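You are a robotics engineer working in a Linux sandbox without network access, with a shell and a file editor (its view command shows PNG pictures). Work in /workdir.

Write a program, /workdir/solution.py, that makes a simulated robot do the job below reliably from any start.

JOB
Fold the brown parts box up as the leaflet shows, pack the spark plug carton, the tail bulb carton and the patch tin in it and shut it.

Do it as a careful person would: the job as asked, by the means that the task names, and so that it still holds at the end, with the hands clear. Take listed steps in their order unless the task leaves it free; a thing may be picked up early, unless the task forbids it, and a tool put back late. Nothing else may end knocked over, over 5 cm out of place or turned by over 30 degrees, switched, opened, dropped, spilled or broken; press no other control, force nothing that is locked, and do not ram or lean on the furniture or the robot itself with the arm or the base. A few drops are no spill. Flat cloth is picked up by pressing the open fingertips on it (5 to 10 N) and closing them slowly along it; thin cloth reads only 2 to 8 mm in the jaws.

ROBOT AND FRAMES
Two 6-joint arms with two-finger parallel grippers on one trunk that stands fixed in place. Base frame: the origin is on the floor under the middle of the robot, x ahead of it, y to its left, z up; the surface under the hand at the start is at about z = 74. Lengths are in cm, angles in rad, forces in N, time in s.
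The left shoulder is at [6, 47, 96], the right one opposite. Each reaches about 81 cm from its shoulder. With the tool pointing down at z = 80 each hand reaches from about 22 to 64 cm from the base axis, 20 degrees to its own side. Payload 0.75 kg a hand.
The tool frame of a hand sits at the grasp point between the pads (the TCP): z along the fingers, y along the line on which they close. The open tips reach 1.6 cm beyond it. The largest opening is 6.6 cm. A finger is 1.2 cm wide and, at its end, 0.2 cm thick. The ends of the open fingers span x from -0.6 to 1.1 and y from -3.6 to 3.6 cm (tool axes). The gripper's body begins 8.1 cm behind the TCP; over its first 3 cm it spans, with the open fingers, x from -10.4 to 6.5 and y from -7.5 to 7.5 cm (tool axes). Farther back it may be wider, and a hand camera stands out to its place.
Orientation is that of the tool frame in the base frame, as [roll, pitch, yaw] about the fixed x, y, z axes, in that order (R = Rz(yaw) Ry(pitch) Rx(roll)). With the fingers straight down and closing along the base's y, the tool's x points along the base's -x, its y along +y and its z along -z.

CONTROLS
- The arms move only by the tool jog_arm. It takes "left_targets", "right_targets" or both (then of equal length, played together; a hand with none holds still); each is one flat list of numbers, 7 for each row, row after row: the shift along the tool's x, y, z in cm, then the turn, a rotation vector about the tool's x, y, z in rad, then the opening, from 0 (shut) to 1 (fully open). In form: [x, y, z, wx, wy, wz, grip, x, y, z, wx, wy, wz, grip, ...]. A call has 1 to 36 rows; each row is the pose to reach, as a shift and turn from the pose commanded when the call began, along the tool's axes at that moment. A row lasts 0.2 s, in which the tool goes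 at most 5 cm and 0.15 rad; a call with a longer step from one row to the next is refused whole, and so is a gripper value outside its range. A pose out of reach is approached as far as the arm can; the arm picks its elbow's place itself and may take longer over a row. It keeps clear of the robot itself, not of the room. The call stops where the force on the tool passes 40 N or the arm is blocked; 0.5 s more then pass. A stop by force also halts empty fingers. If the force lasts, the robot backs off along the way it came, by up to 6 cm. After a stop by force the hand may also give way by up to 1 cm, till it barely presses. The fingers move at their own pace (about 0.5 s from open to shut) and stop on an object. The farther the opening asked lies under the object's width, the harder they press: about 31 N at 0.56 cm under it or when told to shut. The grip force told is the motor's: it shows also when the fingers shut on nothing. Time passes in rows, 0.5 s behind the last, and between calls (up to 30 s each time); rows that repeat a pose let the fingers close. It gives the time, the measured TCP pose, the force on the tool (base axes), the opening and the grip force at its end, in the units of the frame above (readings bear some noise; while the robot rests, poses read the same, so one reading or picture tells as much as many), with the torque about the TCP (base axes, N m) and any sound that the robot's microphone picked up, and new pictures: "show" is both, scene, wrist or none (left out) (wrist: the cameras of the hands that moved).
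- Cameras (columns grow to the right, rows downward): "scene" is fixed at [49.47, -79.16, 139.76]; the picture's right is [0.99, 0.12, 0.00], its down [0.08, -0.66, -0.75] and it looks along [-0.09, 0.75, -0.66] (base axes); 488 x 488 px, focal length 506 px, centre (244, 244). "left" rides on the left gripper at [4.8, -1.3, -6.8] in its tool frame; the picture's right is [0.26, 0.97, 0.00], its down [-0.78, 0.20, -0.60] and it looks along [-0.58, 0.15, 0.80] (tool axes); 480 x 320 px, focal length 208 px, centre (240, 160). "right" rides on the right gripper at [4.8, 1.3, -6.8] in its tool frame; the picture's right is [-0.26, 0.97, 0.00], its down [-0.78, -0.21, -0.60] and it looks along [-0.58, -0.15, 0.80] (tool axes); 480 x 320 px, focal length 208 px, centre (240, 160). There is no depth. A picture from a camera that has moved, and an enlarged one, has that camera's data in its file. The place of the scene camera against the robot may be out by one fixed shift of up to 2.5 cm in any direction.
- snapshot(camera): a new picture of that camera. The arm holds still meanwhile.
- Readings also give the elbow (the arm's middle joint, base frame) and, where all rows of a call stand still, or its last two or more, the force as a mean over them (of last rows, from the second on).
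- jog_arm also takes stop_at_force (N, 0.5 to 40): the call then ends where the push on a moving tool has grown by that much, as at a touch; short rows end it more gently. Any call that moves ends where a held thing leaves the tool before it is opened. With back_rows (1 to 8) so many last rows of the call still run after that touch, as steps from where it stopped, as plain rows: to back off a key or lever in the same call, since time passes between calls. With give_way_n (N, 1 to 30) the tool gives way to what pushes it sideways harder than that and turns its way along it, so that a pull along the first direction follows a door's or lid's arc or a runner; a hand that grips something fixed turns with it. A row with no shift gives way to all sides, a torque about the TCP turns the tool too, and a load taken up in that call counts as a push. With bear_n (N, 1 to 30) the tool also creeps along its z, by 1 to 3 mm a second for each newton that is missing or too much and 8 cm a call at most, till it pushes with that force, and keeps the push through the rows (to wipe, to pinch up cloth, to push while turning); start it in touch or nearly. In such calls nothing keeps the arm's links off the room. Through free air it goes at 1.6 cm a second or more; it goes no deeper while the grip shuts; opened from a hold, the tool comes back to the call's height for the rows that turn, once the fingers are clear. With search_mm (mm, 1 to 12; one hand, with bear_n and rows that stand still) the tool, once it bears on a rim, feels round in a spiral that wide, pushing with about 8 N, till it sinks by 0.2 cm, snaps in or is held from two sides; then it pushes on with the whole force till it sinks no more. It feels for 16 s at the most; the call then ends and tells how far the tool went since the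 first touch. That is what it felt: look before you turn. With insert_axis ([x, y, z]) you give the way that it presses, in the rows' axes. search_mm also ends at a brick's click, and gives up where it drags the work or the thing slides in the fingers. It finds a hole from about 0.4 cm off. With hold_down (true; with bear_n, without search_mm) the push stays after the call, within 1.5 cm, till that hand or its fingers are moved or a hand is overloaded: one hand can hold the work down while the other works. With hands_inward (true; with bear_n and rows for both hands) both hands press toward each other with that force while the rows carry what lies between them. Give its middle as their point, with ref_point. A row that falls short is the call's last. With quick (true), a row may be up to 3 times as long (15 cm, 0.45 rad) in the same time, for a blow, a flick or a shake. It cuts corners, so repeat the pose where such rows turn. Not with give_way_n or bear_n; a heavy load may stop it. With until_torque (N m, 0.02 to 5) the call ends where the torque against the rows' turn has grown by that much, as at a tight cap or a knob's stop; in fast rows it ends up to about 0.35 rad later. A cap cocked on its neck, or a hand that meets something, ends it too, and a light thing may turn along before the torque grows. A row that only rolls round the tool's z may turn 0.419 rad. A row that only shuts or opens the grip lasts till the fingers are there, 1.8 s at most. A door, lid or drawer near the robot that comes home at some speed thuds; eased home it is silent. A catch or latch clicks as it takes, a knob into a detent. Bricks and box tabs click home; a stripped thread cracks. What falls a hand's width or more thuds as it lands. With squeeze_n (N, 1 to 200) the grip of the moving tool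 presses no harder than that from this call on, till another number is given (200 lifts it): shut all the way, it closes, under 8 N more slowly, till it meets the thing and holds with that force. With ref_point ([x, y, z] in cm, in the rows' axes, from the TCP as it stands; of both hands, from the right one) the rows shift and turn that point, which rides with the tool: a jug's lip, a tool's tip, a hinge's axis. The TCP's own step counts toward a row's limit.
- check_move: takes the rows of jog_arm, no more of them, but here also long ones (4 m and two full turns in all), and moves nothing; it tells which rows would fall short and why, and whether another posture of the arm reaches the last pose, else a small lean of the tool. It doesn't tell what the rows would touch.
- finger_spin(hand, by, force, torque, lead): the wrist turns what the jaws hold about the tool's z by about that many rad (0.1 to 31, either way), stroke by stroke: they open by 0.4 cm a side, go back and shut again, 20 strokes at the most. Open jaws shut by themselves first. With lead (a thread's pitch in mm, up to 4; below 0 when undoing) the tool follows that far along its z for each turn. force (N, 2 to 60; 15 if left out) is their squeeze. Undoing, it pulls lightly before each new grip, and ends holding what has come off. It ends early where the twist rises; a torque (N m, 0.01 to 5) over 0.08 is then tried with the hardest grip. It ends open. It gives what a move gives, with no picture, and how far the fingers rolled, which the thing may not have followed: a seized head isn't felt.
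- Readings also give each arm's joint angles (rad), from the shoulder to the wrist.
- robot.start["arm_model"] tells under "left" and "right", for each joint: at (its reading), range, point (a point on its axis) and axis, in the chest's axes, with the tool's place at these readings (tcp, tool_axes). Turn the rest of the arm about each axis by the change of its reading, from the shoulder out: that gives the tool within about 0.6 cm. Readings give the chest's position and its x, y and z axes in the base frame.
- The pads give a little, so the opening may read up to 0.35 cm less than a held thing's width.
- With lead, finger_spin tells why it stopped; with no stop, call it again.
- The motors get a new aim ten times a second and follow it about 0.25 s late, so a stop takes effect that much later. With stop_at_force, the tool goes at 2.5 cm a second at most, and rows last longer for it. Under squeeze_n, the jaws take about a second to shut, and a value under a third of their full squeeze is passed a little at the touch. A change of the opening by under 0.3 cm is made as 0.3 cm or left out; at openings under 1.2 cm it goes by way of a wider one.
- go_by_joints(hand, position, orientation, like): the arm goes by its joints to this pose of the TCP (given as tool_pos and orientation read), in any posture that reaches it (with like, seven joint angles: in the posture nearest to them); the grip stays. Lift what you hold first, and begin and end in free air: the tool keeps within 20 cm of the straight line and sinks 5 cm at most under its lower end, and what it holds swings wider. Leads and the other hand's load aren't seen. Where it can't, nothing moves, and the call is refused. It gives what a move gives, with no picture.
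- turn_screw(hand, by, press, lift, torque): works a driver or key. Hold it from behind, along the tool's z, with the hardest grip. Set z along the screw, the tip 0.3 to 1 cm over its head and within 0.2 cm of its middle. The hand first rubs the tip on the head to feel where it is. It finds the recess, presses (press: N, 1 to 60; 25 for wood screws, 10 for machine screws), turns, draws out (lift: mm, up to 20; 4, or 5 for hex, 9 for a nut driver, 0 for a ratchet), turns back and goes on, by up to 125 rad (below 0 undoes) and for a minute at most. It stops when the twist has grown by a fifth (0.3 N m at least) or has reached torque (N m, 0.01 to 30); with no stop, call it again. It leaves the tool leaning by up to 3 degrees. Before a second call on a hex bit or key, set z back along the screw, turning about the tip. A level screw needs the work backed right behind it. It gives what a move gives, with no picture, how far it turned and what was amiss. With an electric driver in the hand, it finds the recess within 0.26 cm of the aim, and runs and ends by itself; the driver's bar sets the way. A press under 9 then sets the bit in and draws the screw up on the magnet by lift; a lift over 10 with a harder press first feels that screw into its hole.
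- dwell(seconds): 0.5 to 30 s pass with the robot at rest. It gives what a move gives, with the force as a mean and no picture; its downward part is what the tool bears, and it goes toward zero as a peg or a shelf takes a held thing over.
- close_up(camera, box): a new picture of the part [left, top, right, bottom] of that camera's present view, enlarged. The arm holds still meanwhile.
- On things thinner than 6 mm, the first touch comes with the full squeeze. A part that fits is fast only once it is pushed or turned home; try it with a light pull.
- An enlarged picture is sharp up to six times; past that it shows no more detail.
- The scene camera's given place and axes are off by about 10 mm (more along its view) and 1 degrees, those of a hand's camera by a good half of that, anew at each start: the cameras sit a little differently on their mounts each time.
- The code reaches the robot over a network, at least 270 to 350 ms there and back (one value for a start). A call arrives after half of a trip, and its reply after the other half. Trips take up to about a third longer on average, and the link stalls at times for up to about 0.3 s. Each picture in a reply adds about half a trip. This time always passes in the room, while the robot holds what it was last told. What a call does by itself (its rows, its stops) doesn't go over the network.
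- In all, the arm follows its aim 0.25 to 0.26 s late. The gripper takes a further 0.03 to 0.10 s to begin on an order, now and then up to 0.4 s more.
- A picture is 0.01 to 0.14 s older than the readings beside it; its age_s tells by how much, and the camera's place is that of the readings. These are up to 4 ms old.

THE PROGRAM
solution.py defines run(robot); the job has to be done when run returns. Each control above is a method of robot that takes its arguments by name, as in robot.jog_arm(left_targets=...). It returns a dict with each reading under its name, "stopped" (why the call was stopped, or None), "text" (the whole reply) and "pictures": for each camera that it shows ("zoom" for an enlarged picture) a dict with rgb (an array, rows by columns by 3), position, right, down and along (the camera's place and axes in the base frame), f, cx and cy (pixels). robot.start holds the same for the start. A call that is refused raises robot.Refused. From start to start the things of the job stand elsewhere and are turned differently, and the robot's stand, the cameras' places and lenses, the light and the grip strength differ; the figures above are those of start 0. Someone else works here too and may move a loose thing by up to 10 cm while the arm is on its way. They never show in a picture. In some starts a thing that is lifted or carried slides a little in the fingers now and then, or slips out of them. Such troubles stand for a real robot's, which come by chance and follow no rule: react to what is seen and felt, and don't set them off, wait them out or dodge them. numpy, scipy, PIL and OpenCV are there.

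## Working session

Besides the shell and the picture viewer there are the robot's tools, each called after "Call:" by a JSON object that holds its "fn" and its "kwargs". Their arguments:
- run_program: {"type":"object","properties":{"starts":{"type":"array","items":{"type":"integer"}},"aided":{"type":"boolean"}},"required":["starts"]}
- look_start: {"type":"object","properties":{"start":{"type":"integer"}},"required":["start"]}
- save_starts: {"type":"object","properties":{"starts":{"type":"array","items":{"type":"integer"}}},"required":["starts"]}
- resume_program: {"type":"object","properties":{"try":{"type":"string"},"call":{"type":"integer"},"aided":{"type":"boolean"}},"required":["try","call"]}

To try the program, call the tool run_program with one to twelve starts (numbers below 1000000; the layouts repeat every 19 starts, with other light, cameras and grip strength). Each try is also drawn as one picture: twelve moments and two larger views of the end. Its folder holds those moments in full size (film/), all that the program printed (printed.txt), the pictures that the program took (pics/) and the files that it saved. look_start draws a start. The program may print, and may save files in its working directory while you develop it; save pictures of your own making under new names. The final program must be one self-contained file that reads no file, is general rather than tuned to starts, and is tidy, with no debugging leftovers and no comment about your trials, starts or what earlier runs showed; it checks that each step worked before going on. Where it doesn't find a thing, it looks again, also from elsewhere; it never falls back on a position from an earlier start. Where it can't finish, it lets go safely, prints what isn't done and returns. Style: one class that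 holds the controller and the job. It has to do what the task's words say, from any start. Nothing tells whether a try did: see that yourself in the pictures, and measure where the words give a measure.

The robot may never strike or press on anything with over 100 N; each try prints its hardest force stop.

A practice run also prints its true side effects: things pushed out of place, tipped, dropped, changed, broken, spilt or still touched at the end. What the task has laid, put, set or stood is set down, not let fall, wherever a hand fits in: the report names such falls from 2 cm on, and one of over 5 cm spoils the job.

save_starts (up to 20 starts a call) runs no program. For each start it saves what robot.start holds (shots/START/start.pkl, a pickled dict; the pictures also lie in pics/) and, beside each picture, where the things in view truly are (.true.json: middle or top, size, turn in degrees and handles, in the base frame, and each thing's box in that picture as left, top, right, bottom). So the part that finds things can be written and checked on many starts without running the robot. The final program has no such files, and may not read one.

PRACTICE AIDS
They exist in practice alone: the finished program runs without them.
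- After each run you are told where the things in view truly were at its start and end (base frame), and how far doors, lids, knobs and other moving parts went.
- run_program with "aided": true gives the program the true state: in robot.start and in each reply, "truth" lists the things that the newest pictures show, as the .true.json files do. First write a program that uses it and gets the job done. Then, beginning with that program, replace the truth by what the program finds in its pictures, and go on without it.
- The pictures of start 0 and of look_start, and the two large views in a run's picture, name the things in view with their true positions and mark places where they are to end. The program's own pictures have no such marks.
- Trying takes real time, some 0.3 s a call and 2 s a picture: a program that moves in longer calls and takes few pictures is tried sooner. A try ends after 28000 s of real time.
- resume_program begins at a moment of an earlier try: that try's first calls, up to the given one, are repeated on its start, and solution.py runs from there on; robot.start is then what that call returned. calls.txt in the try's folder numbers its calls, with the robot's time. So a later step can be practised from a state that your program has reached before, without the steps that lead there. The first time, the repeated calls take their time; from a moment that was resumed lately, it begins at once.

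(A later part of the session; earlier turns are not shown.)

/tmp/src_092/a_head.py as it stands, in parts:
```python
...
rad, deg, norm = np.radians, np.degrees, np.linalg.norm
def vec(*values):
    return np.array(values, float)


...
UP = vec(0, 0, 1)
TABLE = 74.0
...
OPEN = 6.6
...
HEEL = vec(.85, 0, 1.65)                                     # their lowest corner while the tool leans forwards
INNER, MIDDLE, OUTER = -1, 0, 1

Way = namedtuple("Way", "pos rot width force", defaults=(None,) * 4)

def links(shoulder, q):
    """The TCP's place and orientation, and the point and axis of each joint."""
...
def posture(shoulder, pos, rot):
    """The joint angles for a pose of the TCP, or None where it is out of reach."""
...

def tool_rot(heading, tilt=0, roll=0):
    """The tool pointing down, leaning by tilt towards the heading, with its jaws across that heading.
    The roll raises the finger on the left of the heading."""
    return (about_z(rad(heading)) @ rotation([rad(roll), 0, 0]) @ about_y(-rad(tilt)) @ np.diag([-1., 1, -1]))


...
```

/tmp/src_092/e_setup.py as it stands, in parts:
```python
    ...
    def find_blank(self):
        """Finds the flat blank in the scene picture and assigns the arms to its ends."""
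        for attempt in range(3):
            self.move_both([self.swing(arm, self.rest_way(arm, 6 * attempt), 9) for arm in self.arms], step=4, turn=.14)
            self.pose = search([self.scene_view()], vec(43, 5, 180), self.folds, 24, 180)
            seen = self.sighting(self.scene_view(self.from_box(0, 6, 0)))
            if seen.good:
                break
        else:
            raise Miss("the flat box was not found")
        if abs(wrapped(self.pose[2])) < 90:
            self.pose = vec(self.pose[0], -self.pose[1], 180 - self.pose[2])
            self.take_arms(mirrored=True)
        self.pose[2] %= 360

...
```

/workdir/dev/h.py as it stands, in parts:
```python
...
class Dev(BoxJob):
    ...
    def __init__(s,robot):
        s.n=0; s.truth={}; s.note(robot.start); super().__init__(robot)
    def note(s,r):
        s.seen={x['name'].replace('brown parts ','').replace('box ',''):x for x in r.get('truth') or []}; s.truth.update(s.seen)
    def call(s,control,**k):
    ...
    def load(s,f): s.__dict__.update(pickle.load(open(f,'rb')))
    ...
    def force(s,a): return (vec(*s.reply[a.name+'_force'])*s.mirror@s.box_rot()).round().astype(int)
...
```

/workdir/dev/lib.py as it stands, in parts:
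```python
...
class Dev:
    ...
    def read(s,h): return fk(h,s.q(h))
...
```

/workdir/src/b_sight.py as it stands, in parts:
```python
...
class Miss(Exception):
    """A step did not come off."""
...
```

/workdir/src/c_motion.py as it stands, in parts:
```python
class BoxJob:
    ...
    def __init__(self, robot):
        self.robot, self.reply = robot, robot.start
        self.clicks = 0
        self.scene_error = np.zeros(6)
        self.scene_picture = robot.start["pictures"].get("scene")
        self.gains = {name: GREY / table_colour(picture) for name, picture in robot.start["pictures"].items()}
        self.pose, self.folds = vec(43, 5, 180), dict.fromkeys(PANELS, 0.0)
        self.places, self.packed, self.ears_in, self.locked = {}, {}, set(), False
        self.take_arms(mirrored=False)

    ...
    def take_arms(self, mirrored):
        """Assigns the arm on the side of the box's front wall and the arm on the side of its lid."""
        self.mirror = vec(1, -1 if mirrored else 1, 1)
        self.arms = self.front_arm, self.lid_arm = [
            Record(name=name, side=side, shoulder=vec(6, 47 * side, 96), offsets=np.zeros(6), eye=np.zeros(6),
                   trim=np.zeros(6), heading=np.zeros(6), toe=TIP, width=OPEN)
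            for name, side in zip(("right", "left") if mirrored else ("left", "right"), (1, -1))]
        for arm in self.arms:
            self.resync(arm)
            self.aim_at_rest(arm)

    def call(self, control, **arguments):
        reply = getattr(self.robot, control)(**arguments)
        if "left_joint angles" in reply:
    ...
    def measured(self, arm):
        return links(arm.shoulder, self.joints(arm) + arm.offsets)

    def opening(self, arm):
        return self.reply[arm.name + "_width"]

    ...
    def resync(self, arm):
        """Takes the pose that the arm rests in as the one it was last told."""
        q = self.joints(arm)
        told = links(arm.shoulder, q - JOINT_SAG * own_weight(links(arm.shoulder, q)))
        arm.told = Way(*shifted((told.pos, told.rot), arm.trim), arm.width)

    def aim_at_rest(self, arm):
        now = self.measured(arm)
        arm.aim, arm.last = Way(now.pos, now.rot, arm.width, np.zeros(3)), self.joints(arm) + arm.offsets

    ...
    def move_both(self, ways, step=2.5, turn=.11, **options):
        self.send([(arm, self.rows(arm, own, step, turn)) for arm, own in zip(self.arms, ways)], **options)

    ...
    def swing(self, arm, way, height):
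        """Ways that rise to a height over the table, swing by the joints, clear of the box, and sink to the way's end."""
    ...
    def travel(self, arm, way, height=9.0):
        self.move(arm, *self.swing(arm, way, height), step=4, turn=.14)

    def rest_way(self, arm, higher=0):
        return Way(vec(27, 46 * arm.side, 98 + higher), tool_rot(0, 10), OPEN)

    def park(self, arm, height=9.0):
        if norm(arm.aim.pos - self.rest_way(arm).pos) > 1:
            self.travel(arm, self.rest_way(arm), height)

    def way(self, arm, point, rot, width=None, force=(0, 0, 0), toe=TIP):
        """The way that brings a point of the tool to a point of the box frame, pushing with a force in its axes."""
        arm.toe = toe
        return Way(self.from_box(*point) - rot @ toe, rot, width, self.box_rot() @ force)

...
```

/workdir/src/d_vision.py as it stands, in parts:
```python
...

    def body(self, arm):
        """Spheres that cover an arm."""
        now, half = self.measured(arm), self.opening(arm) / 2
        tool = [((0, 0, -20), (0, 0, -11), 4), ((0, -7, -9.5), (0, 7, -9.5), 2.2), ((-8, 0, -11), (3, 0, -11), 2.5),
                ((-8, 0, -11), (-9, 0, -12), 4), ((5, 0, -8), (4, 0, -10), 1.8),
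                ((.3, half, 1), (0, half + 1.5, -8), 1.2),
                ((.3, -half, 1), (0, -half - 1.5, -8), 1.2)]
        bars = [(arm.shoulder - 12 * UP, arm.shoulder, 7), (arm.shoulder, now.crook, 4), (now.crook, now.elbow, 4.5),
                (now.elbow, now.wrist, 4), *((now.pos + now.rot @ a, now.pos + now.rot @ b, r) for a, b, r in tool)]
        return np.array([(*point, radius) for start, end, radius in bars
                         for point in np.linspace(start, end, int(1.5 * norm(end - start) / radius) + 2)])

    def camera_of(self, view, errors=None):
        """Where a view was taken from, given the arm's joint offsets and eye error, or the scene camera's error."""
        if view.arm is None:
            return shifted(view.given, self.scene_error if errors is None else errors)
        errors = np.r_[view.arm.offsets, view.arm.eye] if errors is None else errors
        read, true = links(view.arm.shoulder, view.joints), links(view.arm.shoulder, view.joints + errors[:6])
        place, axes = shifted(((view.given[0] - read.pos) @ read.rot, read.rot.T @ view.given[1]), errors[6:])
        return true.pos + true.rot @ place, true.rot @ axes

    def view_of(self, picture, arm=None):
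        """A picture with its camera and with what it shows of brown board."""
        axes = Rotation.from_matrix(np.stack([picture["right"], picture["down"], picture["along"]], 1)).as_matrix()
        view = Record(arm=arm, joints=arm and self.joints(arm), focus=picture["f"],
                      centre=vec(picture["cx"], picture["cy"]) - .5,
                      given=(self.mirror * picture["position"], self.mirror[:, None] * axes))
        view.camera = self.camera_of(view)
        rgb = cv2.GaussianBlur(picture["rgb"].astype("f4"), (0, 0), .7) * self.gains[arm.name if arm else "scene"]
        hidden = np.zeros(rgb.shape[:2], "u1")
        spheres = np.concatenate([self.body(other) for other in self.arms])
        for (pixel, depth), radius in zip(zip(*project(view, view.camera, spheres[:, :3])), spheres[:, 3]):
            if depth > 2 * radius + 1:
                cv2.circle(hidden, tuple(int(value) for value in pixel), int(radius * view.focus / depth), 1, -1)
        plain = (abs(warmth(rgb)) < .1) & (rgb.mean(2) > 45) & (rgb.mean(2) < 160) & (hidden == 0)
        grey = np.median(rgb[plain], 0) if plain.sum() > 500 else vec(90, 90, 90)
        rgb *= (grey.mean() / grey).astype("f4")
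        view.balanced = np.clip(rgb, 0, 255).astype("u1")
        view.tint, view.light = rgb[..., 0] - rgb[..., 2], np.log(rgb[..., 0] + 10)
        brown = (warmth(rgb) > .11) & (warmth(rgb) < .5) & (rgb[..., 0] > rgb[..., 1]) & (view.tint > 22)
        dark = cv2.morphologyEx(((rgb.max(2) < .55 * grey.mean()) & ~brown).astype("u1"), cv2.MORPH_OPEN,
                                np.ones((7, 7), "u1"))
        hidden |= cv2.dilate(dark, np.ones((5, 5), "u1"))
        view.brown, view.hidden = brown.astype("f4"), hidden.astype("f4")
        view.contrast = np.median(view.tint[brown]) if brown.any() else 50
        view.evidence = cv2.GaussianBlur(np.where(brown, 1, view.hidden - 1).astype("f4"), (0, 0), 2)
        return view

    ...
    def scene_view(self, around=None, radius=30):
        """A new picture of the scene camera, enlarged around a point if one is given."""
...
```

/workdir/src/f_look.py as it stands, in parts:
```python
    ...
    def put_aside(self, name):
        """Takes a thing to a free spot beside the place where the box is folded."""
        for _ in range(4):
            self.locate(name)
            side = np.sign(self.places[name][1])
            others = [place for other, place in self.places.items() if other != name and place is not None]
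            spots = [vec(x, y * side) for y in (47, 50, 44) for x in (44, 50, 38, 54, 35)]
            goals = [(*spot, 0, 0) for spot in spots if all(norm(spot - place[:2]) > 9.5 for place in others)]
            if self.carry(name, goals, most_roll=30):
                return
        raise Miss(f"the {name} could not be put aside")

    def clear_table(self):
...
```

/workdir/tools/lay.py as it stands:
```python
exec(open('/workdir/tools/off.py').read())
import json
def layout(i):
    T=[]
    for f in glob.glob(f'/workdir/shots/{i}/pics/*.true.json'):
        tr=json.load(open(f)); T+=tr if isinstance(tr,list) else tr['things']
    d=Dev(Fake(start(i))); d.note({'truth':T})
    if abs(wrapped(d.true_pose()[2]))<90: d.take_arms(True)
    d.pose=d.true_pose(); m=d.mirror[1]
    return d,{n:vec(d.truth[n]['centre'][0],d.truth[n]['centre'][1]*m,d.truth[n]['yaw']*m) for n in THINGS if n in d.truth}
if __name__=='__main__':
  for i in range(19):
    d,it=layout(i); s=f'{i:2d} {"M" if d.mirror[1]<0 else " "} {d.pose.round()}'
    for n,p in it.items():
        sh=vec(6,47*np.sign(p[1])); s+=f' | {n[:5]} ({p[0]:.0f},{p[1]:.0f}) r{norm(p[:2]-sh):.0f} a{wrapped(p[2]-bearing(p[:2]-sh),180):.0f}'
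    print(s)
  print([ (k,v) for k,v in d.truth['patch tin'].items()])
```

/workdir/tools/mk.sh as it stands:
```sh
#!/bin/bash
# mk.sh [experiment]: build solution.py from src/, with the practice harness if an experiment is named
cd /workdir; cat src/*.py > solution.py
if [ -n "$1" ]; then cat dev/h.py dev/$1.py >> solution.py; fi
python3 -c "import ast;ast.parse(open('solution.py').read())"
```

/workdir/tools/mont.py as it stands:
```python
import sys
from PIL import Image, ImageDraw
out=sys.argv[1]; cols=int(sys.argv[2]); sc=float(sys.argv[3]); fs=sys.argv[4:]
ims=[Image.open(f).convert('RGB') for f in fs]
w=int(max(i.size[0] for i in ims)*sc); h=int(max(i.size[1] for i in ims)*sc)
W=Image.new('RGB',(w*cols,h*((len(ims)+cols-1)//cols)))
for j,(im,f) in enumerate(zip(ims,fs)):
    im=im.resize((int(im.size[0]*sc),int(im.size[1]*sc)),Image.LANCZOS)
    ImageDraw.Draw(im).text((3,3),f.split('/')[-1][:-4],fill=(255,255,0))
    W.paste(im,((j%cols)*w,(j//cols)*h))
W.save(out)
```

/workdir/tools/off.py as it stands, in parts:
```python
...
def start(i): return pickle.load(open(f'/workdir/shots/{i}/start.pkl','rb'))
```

```bash
cd /workdir; python3 - <<'E'
p='src/d_vision.py'; s=open(p).read()
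i=s.index('    def body(self, arm):'); j=s.index('    def camera_of')
s=s[:i]+s[j:]
s=s.replace("np.concatenate([self.body(other) for other in self.arms])","np.concatenate([body(self.measured(other), self.opening(other)) for other in self.arms])")
open(p,'w').write(s)
p='src/a_head.py'; s=open(p).read()
s=s.replace('''def tool_rot(heading''','''def body(arm, opening):
    """Spheres that cover an arm, given by its links."""
    tool = [((0, 0, -20), (0, 0, -11), 4), ((0, -7, -9.5), (0, 7, -9.5), 2.2), ((-8, 0, -11), (3, 0, -11), 2.5),
            ((-8, 0, -11), (-9, 0, -12), 4), ((5, 0, -8), (4, 0, -10), 1.8),
            *(((.3, side * opening / 2, 1), (0, side * (opening / 2 + 1.5), -8), 1.2) for side in (1, -1))]
    bars = [(arm.points[0] - 12 * UP, arm.points[0], 7), (arm.points[0], arm.crook, 4), (arm.crook, arm.elbow, 4.5),
            (arm.elbow, arm.wrist, 4), *((arm.pos + arm.rot @ a, arm.pos + arm.rot @ b, r) for a, b, r in tool)]
    return np.array([(*point, radius) for start, end, radius in bars
                     for point in np.linspace(start, end, int(1.5 * norm(end - start) / radius) + 2)])


def tool_rot(heading''')
s=s.replace('''INNER, MIDDLE, OUTER = -1, 0, 1
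''','''INNER, MIDDLE, OUTER = -1, 0, 1
RESTS = (22, 46, 92, 0), (19, 33, 94, -48), (20, 52, 91, 20), (27, 46, 112, 0)     # x, y, z and heading of the left TCP
''')
open(p,'w').write(s)
p='src/c_motion.py'; s=open(p).read()
s=s.replace('''    def rest_way(self, arm, higher=0):
        return Way(vec(27, 46 * arm.side, 98 + higher), tool_rot(0, 10), OPEN)

    def park(self, arm, height=9.0):
        if norm(arm.aim.pos - self.rest_way(arm).pos) > 1:
            self.travel(arm, self.rest_way(arm), height)
''','''    def rest_ways(self, arm):
        """The poses in which an arm may rest, first those that hide least of the box from the scene camera."""
        eye = self.mirror * self.scene_picture["position"]
        lines = np.array([(x, y, TABLE) for x in range(28, 58, 3) for y in range(-30, 25, 3)]) - eye
        lines /= norm(lines, axis=1)[:, None]

        def hidden(way):
            spheres = body(links(arm.shoulder, posture(arm.shoulder, way.pos, way.rot)), OPEN)
            return (norm(np.cross(lines[:, None], spheres[:, :3] - eye), axis=2) < spheres[:, 3]).any(1).mean().round(2)

        return sorted((Way(vec(x, y * arm.side, z), tool_rot(heading * arm.side, 7), OPEN) for x, y, z, heading in RESTS),
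                      key=hidden)

    def park(self, arm, height=9.0):
        if norm(arm.aim.pos - arm.rests[self.rest].pos) > 1:
            self.travel(arm, arm.rests[self.rest], height)
''')
s=s.replace('''        for arm in self.arms:
            self.resync(arm)
            self.aim_at_rest(arm)

    def call''','''        for arm in self.arms:
            arm.rests = self.rest_ways(arm)
            self.resync(arm)
            self.aim_at_rest(arm)

    def call''')
s=s.replace('''        self.clicks = 0
''','''        self.clicks, self.rest = 0, 0
''')
s=s.replace('''robot.start["pictures"].get("scene")''','''robot.start["pictures"]["scene"]''')
open(p,'w').write(s)
p='src/e_setup.py'; s=open(p).read()
s=s.replace('''        for attempt in range(3):
            self.move_both([self.swing(arm, self.rest_way(arm, 6 * attempt), 9) for arm in self.arms], step=4, turn=.14)
''','''        for rest in range(len(RESTS)):
            self.rest = rest
            self.move_both([self.swing(arm, arm.rests[rest], 9) for arm in self.arms], step=4, turn=.14)
''')
open(p,'w').write(s)
p='src/f_look.py'; s=open(p).read()
s=s.replace('''                return
        raise Miss(f"the {name} could not be put aside")''','''                return
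            self.places[name] = None
        raise Miss(f"the {name} could not be put aside")''')
open(p,'w').write(s)
p='dev/h.py'; s=open(p).read()
s=s.replace('''s.note(robot.start); super().__init__(robot)''','''s.note(robot.start)
        if 'scene' not in robot.start['pictures'] or 'left' not in robot.start['pictures']: robot.start['pictures']=pickle.load(open('/workdir/shots/0/start.pkl','rb'))['pictures']
        super().__init__(robot)''')
open(p,'w').write(s)
E
grep -n "rest_way\|\.body(" src/*.py dev/h.py tools/*.py | cut -c1-150; cat > dev/r1.py <<'E'
def run(robot):
    d=Dev(robot)
    for k in (0,1,2,3,0,2,1,0):
        d.move_both([d.swing(a,Way(vec(RESTS[k][0],RESTS[k][1]*a.side,RESTS[k][2]),tool_rot(RESTS[k][3]*a.side,7),OPEN),9) for a in d.arms],step=4,turn=.14)
        print(k,[((d.measured(a).pos-a.aim.pos).round(1),d.force(a)) for a in d.arms],[l for l in d.reply['text'].splitlines() if 'short' in l or 'clear' in l])
        if k<3: d.scene_view()
E
tools/mk.sh r1; cd /tmp && python3 /workdir/tools/mock.py 'range(19)' 'clear_table fold_sides fold_ears fold_front fold_lid_flaps raise_back pack shut' | sed -E 's/[0-9]+ [a-z_]+; //g' | cut -c1-150 | tail -22
```

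```text
src/c_motion.py:24:            arm.rests = self.rest_ways(arm)
src/c_motion.py:169:    def rest_ways(self, arm):
tools/mock.py:51:    d.move_both([d.swing(a,d.rest_way(a),9) for a in d.arms],step=4,turn=.14)Traceback (most recent call last):
  File "/workdir/tools/mock.py", line 60, in <module>
    for i in eval(sys.argv[1]): mock(i,sys.argv[2])
                                ~~~~^^^^^^^^^^^^^^^
  File "/workdir/tools/mock.py", line 51, in mock
    d.move_both([d.swing(a,d.rest_way(a),9) for a in d.arms],step=4,turn=.14)
                           ^^^^^^^^^^
AttributeError: 'Mock' object has no attribute 'rest_way'. Did you mean: 'rest_ways'?
```

Call:
{"fn": "run_program", "kwargs": {"starts": [54], "aided": true}}

```text
start 54: the program ran to its end; ended at 30 s after 15 calls; force stops 0; side effects: none; picture: runs/099_start54/film.png
truly, at the start (base frame, cm): brown parts box middle [44.5, 13.0, 74.1], turned 140.0 degrees; spark plug carton middle [65.5, 31.8, 75.2], turned -155.0 degrees; brown parts box inside top [44.4, 12.9, 74.3], turned 140.0 degrees; tail bulb carton middle [61.4, 39.3, 75.3], turned -46.0 degrees; patch tin middle [58.2, -23.3, 75.0], turned 128.0 degrees; brown parts box lid middle [31.8, -2.3, 74.1], turned to -0.0 degrees (shut 90.0, open 0.0); brown parts box left lid wing middle [40.2, -9.7, 74.1], turned to 0.0 degrees (shut 90.0, open 0.0); brown parts box right front ear middle [41.6, 28.7, 74.1], turned to -0.0 degrees (shut 90.0, open 0.0); brown parts box back wall middle [38.0, 5.1, 74.1], turned to -0.0 degrees (shut 90.0, open 0.0); brown parts box lid flap middle [25.9, -9.5, 74.1], turned to 0.0 degrees (shut 90.0, open 0.0); brown parts box right side middle [35.1, 20.8, 74.1], turned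 to 0.0 degrees (shut 90.0, open 0.0); brown parts box left back ear middle [47.4, -2.6, 74.1], turned to 0.0 degrees (shut 90.0, open 0.0); brown parts box front wall middle [51.0, 20.9, 74.1], turned to -0.0 degrees (shut 90.0, open 0.0); brown parts box wall top middle [52.8, 23.1, 74.1], turned to -0.0 degrees (shut 90.0, open 0.0); brown parts box inner wall middle [54.7, 25.3, 74.1], turned to -0.0 degrees (shut 90.0, open 0.0); brown parts box left side middle [53.9, 5.2, 74.1], turned to -0.0 degrees (shut 90.0, open 0.0)
truly, at the end (base frame, cm): brown parts box middle [44.5, 13.0, 74.1], turned 140.0 degrees; spark plug carton middle [65.5, 31.8, 75.2], turned -155.0 degrees; brown parts box inside top [44.4, 12.9, 74.3], turned 140.0 degrees; tail bulb carton middle [61.4, 39.3, 75.3], turned -46.0 degrees; patch tin middle [58.2, -23.3, 75.0], turned 128.0 degrees; brown parts box right front ear middle [41.6, 28.7, 74.1], turned to -0.0 degrees (shut 90.0, open 0.0); brown parts box right side middle [35.1, 20.8, 74.1], turned to 0.0 degrees (shut 90.0, open 0.0); brown parts box right back ear middle [28.6, 12.9, 74.1], turned to 0.0 degrees (shut 90.0, open 0.0); brown parts box lid flap middle [25.9, -9.5, 74.1], turned to 0.0 degrees (shut 90.0, open 0.0); brown parts box front wall middle [51.0, 20.9, 74.1], turned to -0.0 degrees (shut 90.0, open 0.0); brown parts box wall top middle [52.8, 23.1, 74.1], turned to -0.0 degrees (shut 90.0, open 0.0); brown parts box inner wall middle [54.7, 25.3, 74.1], turned to -0.0 degrees (shut 90.0, open 0.0); brown parts box left lid wing middle [40.2, -9.7, 74.1], turned to 0.0 degrees (shut 90.0, open 0.0)
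truly, parts that move: brown parts box lid turns from 90 (shut) to 0 (open) degrees: -0 at the start, -0 to -0 on the way, -0 at the end; brown parts box left lid wing turns from 90 (shut) to 0 (open) degrees: 0 at the start, 0 to 0 on the way, 0 at the end; brown parts box right front ear turns from 90 (shut) to 0 (open) degrees: -0 at the start, -0 to -0 on the way, -0 at the end; brown parts box back wall turns from 90 (shut) to 0 (open) degrees: -0 at the start, -0 to -0 on the way, -0 at the end; brown parts box lid flap turns from 90 (shut) to 0 (open) degrees: 0 at the start, 0 to 0 on the way, 0 at the end; brown parts box right side turns from 90 (shut) to 0 (open) degrees: 0 at the start, 0 to 0 on the way, 0 at the end; brown parts box left back ear turns from 90 (shut) to 0 (open) degrees: 0 at the start, 0 to 0 on the way, 0 at the end; brown parts box front wall turns from 90 (shut) to 0 (open) degrees: -0 at the start, -0 to -0 on the way, -0 at the end
0 [(array([-0.1, -0. , -0.1]), array([-1,  1,  1])), (array([-0.1,  0.1, -0.1]), array([ 0, -1,  1]))] []
1 [(array([-0.2,  0.1, -0.1]), array([ 1,  0, -1])), (array([-0.1,  0.1, -0.1]), array([1, 1, 0]))] []
2 [(array([-0.1,  0. , -0.1]), array([-1,  0,  1])), (array([ 0.1,  0.1, -0.2]), array([-1,  1,  2]))] []
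3 [(array([-0. , -0.1, -0.1]), array([ 1,  0, -3])), (array([-0.1,  0.2, -0.5]), array([ 1,  0, -2]))] []
0 [(array([-0. ,  0.1, -0.1]), array([-2,  0,  1])), (array([-0.1,  0.1, -0.1]), array([-1,  0,  0]))] []
2 [(array([-0.2,  0. , -0.2]), array([-2,  0,  1])), (array([-0. ,  0.2, -0.1]), array([-1,  0,  0]))] []
1 [(array([-0. , -0. , -0.1]), array([ 1, -1, -1])), (array([-0.2, -0.1, -0.2]), array([0, 1, 0]))] []
0 [(array([-0.2, -0.1, -0. ]), array([-2,  0,  1])), (array([ 0. ,  0.1, -0.1]), array([-2,  1,  1]))] []
```

```bash
cd /workdir; sed -i 's/d.rest_way(a)/a.rests[0]/' tools/mock.py; sed -n 1,60p tools/mock.py | cut -c1-220 | grep -n "rest\|def " ; for k in 0 1 2 3; do sed "s/a.rests\[0\],9) for a in d.arms\],step=4,turn=.14)/a.rests[0],9) for a in d.arms],step=4,turn=.14)/; s/^    d.move_both(\[d.swing/    for a in d.arms: a.rests=[next(w for w in a.rests if abs(w.pos[1])==RESTS[$k][1] and w.pos[2]==RESTS[$k][2])]\n&/" tools/mock.py > /tmp/mock$k.py; (cd /tmp; python3 /tmp/mock$k.py 'range(19)' 'clear_table fold_sides fold_ears fold_front fold_lid_flaps raise_back pack shut' | sed -E 's/[0-9]+ [a-z_]+; //g' | cut -c1-150 | tr '\n' '|'; echo); done; cd runs/099_start54/pics; python3 /workdir/tools/mont.py /tmp/m.png 3 0.8 $(ls *scene.png | sed -n '2,4p')
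```

```text
5:    def __init__(s,st):
9:    def sh(s,h): return vec(6,47 if h=='left' else -47,96)
10:    def sg(s,h): return vec(-1,1,1,-1,1,-1) if h=='left' else np.ones(6)
11:    def q(s,h): return vec(*s.r[h+'_joint angles'])[[0,1,3,4,5,6]]*s.sg(h)
12:    def jog_arm(s,**k):
24:    def dwell(s,seconds): s.t+=seconds; return s.r
27:    def say(s,*a): pass
28:    def save(s,n): pass
29:    def zoom(s,*a,**k): pass
30:    def look(s,*a,**k): s.looks+=1; s.use_aim=True; return 0
31:    def press_wall(s): super().press_wall(); s.clicks=2
32:    def lift_lid(s,p): super().lift_lid(p); s.folds['back']=15
33:    def tuck(s,p): super().tuck(p); s.folds["lid"]=84
34:    def press_lid(s): super().press_lid(); s.folds['lid']=90
36:    def raise_front(s,p): super().raise_front(p); s.folds['front']=35
37:    def hand_view(s,a): return None
38:    def scene_view(s,*a): return None
39:    def spot(s,name,*a,**k): return s.mockplaces[name]
40:    def settle(s,a): pass
41:    def opening(s,a): return max(s.inhand,s.reply[a.name+'_width'])
42:    def bend(s,plane,*a,**k): r=super().bend(plane,*a,**k); s.folds[plane.name]=.62*r-4; s.carried_log.append((plane.name,round(r))); return r
43:    def carry(s,name,*a,**k):
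45:    def toe_at(s,plane,toe):
47:    def measured(s,a): return Record(**{**vars(super().measured(a)),**(dict(pos=a.aim.pos,rot=a.aim.rot) if hasattr(a,'aim') and s.use_aim else {})})
49:def mock(i,names,cls=Mock):
51:    d.move_both([d.swing(a,a.rests[0],9) for a in d.arms],step=4,turn=.14)
0 t=1121 calls 359 looks 51 0 [] |1 t=1120 calls 358 looks 51 0 [] |2 t=1130 calls 361 looks 51 0 [] |3 t=1150 calls 369 looks 51 0 [] |4 t=1147 calls 369 looks 51 0 [] |5 t=1128 calls 361 looks 51 2 [('', 'right', array([ 29.,  -1., 105.]), array([1.11, 0.66, 0.63, 0.  , 1.88, 1.11]), np.float64(0.0))] |6 t=1151 calls 369 looks 51 0 [] |7 t=1134 calls 362 looks 51 0 [] |8 t=1120 calls 359 looks 51 0 [] |9 t=1128 calls 361 looks 51 0 [] |10 t=1152 calls 372 looks 51 0 [] |11 t=1081 calls 342 looks 50 0 [] |12 t=1161 calls 371 looks 51 0 [] |13 t=1110 calls 353 looks 51 0 [] |14 t=1148 calls 370 looks 51 0 [] |15 t=1147 calls 370 looks 51 0 [] |16 t=1151 calls 369 looks 51 0 [] |17 t=1149 calls 369 looks 51 0 [] |18 t=1131 calls 361 looks 51 0 [] |
0 t=1099 calls 359 looks 51 0 [] |1 t=1099 calls 358 looks 51 0 [] |2 t=1130 calls 362 looks 51 0 [] |3 t=1128 calls 369 looks 51 0 [] |4 t=1125 calls 369 looks 51 0 [] |5 t=1107 calls 361 looks 51 2 [('', 'right', array([ 29.,  -1., 105.]), array([1.11, 0.66, 0.63, 0.  , 1.88, 1.11]), np.float64(0.0))] |6 t=1130 calls 369 looks 51 0 [] |7 t=1113 calls 362 looks 51 0 [] |8 t=1098 calls 359 looks 51 0 [] |9 t=1106 calls 361 looks 51 0 [] |10 t=1154 calls 373 looks 51 0 [] |11 t=1059 calls 342 looks 50 0 [] |12 t=1162 calls 371 looks 51 0 [] |13 t=1087 calls 353 looks 51 0 [] |14 t=1151 calls 371 looks 51 0 [] |15 t=1126 calls 370 looks 51 0 [] |16 t=1129 calls 369 looks 51 0 [] |17 t=1128 calls 369 looks 51 0 [] |18 t=1110 calls 361 looks 51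 0 [] |
0 t=1139 calls 359 looks 51 0 [] |1 t=1138 calls 358 looks 51 0 [] |2 t=1133 calls 362 looks 51 0 [] |3 t=1169 calls 369 looks 51 0 [] |4 t=1166 calls 369 looks 51 0 [] |5 t=1146 calls 361 looks 51 2 [('', 'right', array([ 29.,  -1., 105.]), array([1.11, 0.66, 0.63, 0.  , 1.88, 1.11]), np.float64(0.0))] |6 t=1170 calls 369 looks 51 0 [] |7 t=1153 calls 362 looks 51 0 [] |8 t=1139 calls 359 looks 51 0 [] |9 t=1147 calls 361 looks 51 0 [] |10 t=1155 calls 373 looks 51 0 [] |11 t=1098 calls 342 looks 50 0 [] |12 t=1160 calls 370 looks 51 0 [] |13 t=1128 calls 353 looks 51 0 [] |14 t=1152 calls 371 looks 51 0 [] |15 t=1167 calls 370 looks 51 0 [] |16 t=1170 calls 369 looks 51 0 [] |17 t=1168 calls 369 looks 51 0 [] |18 t=1150 calls 361 looks 51 0 [] |
0 t=1127 calls 359 looks 51 0 [] |1 t=1127 calls 358 looks 51 0 [] |2 t=1133 calls 362 looks 51 0 [] |3 t=1158 calls 369 looks 51 0 [] |4 t=1155 calls 369 looks 51 0 [] |5 t=1136 calls 361 looks 51 3 [('', 'right', array([ 29.,  -1., 105.]), array([1.11, 0.66, 0.63, 0.  , 1.88, 1.11]), np.float64(0.0))] |6 t=1158 calls 369 looks 51 0 [] |7 t=1142 calls 362 looks 51 0 [] |8 t=1127 calls 359 looks 51 0 [] |9 t=1135 calls 361 looks 51 0 [] |10 t=1155 calls 373 looks 51 0 [] |11 t=1086 calls 342 looks 50 0 [] |12 t=1163 calls 371 looks 51 0 [] |13 t=1117 calls 353 looks 51 0 [] |14 t=1152 calls 371 looks 51 0 [] |15 t=1157 calls 370 looks 51 0 [] |16 t=1158 calls 369 looks 51 0 [] |17 t=1156 calls 369 looks 51 0 [] |18 t=1138 calls 361 looks 51 0 [] |
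```

View /tmp/m.png

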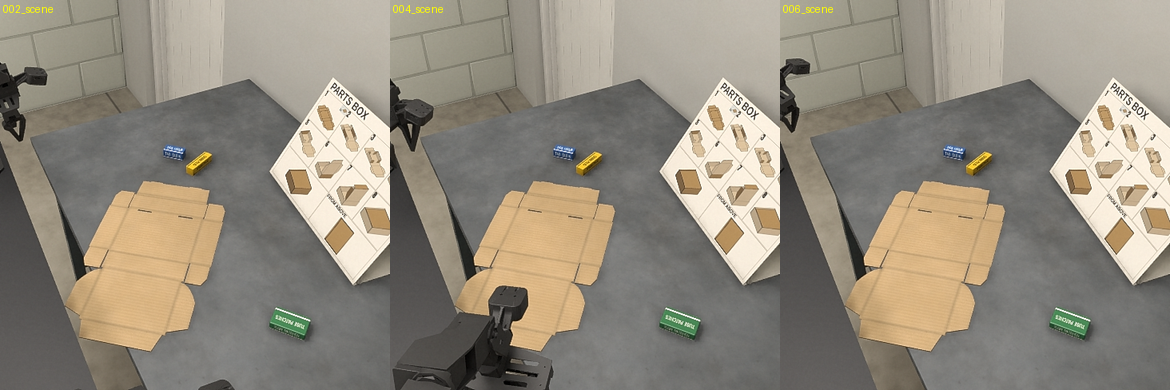

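```bash
cd /workdir; tools/mk.sh x2
```

```text
(no output)
```

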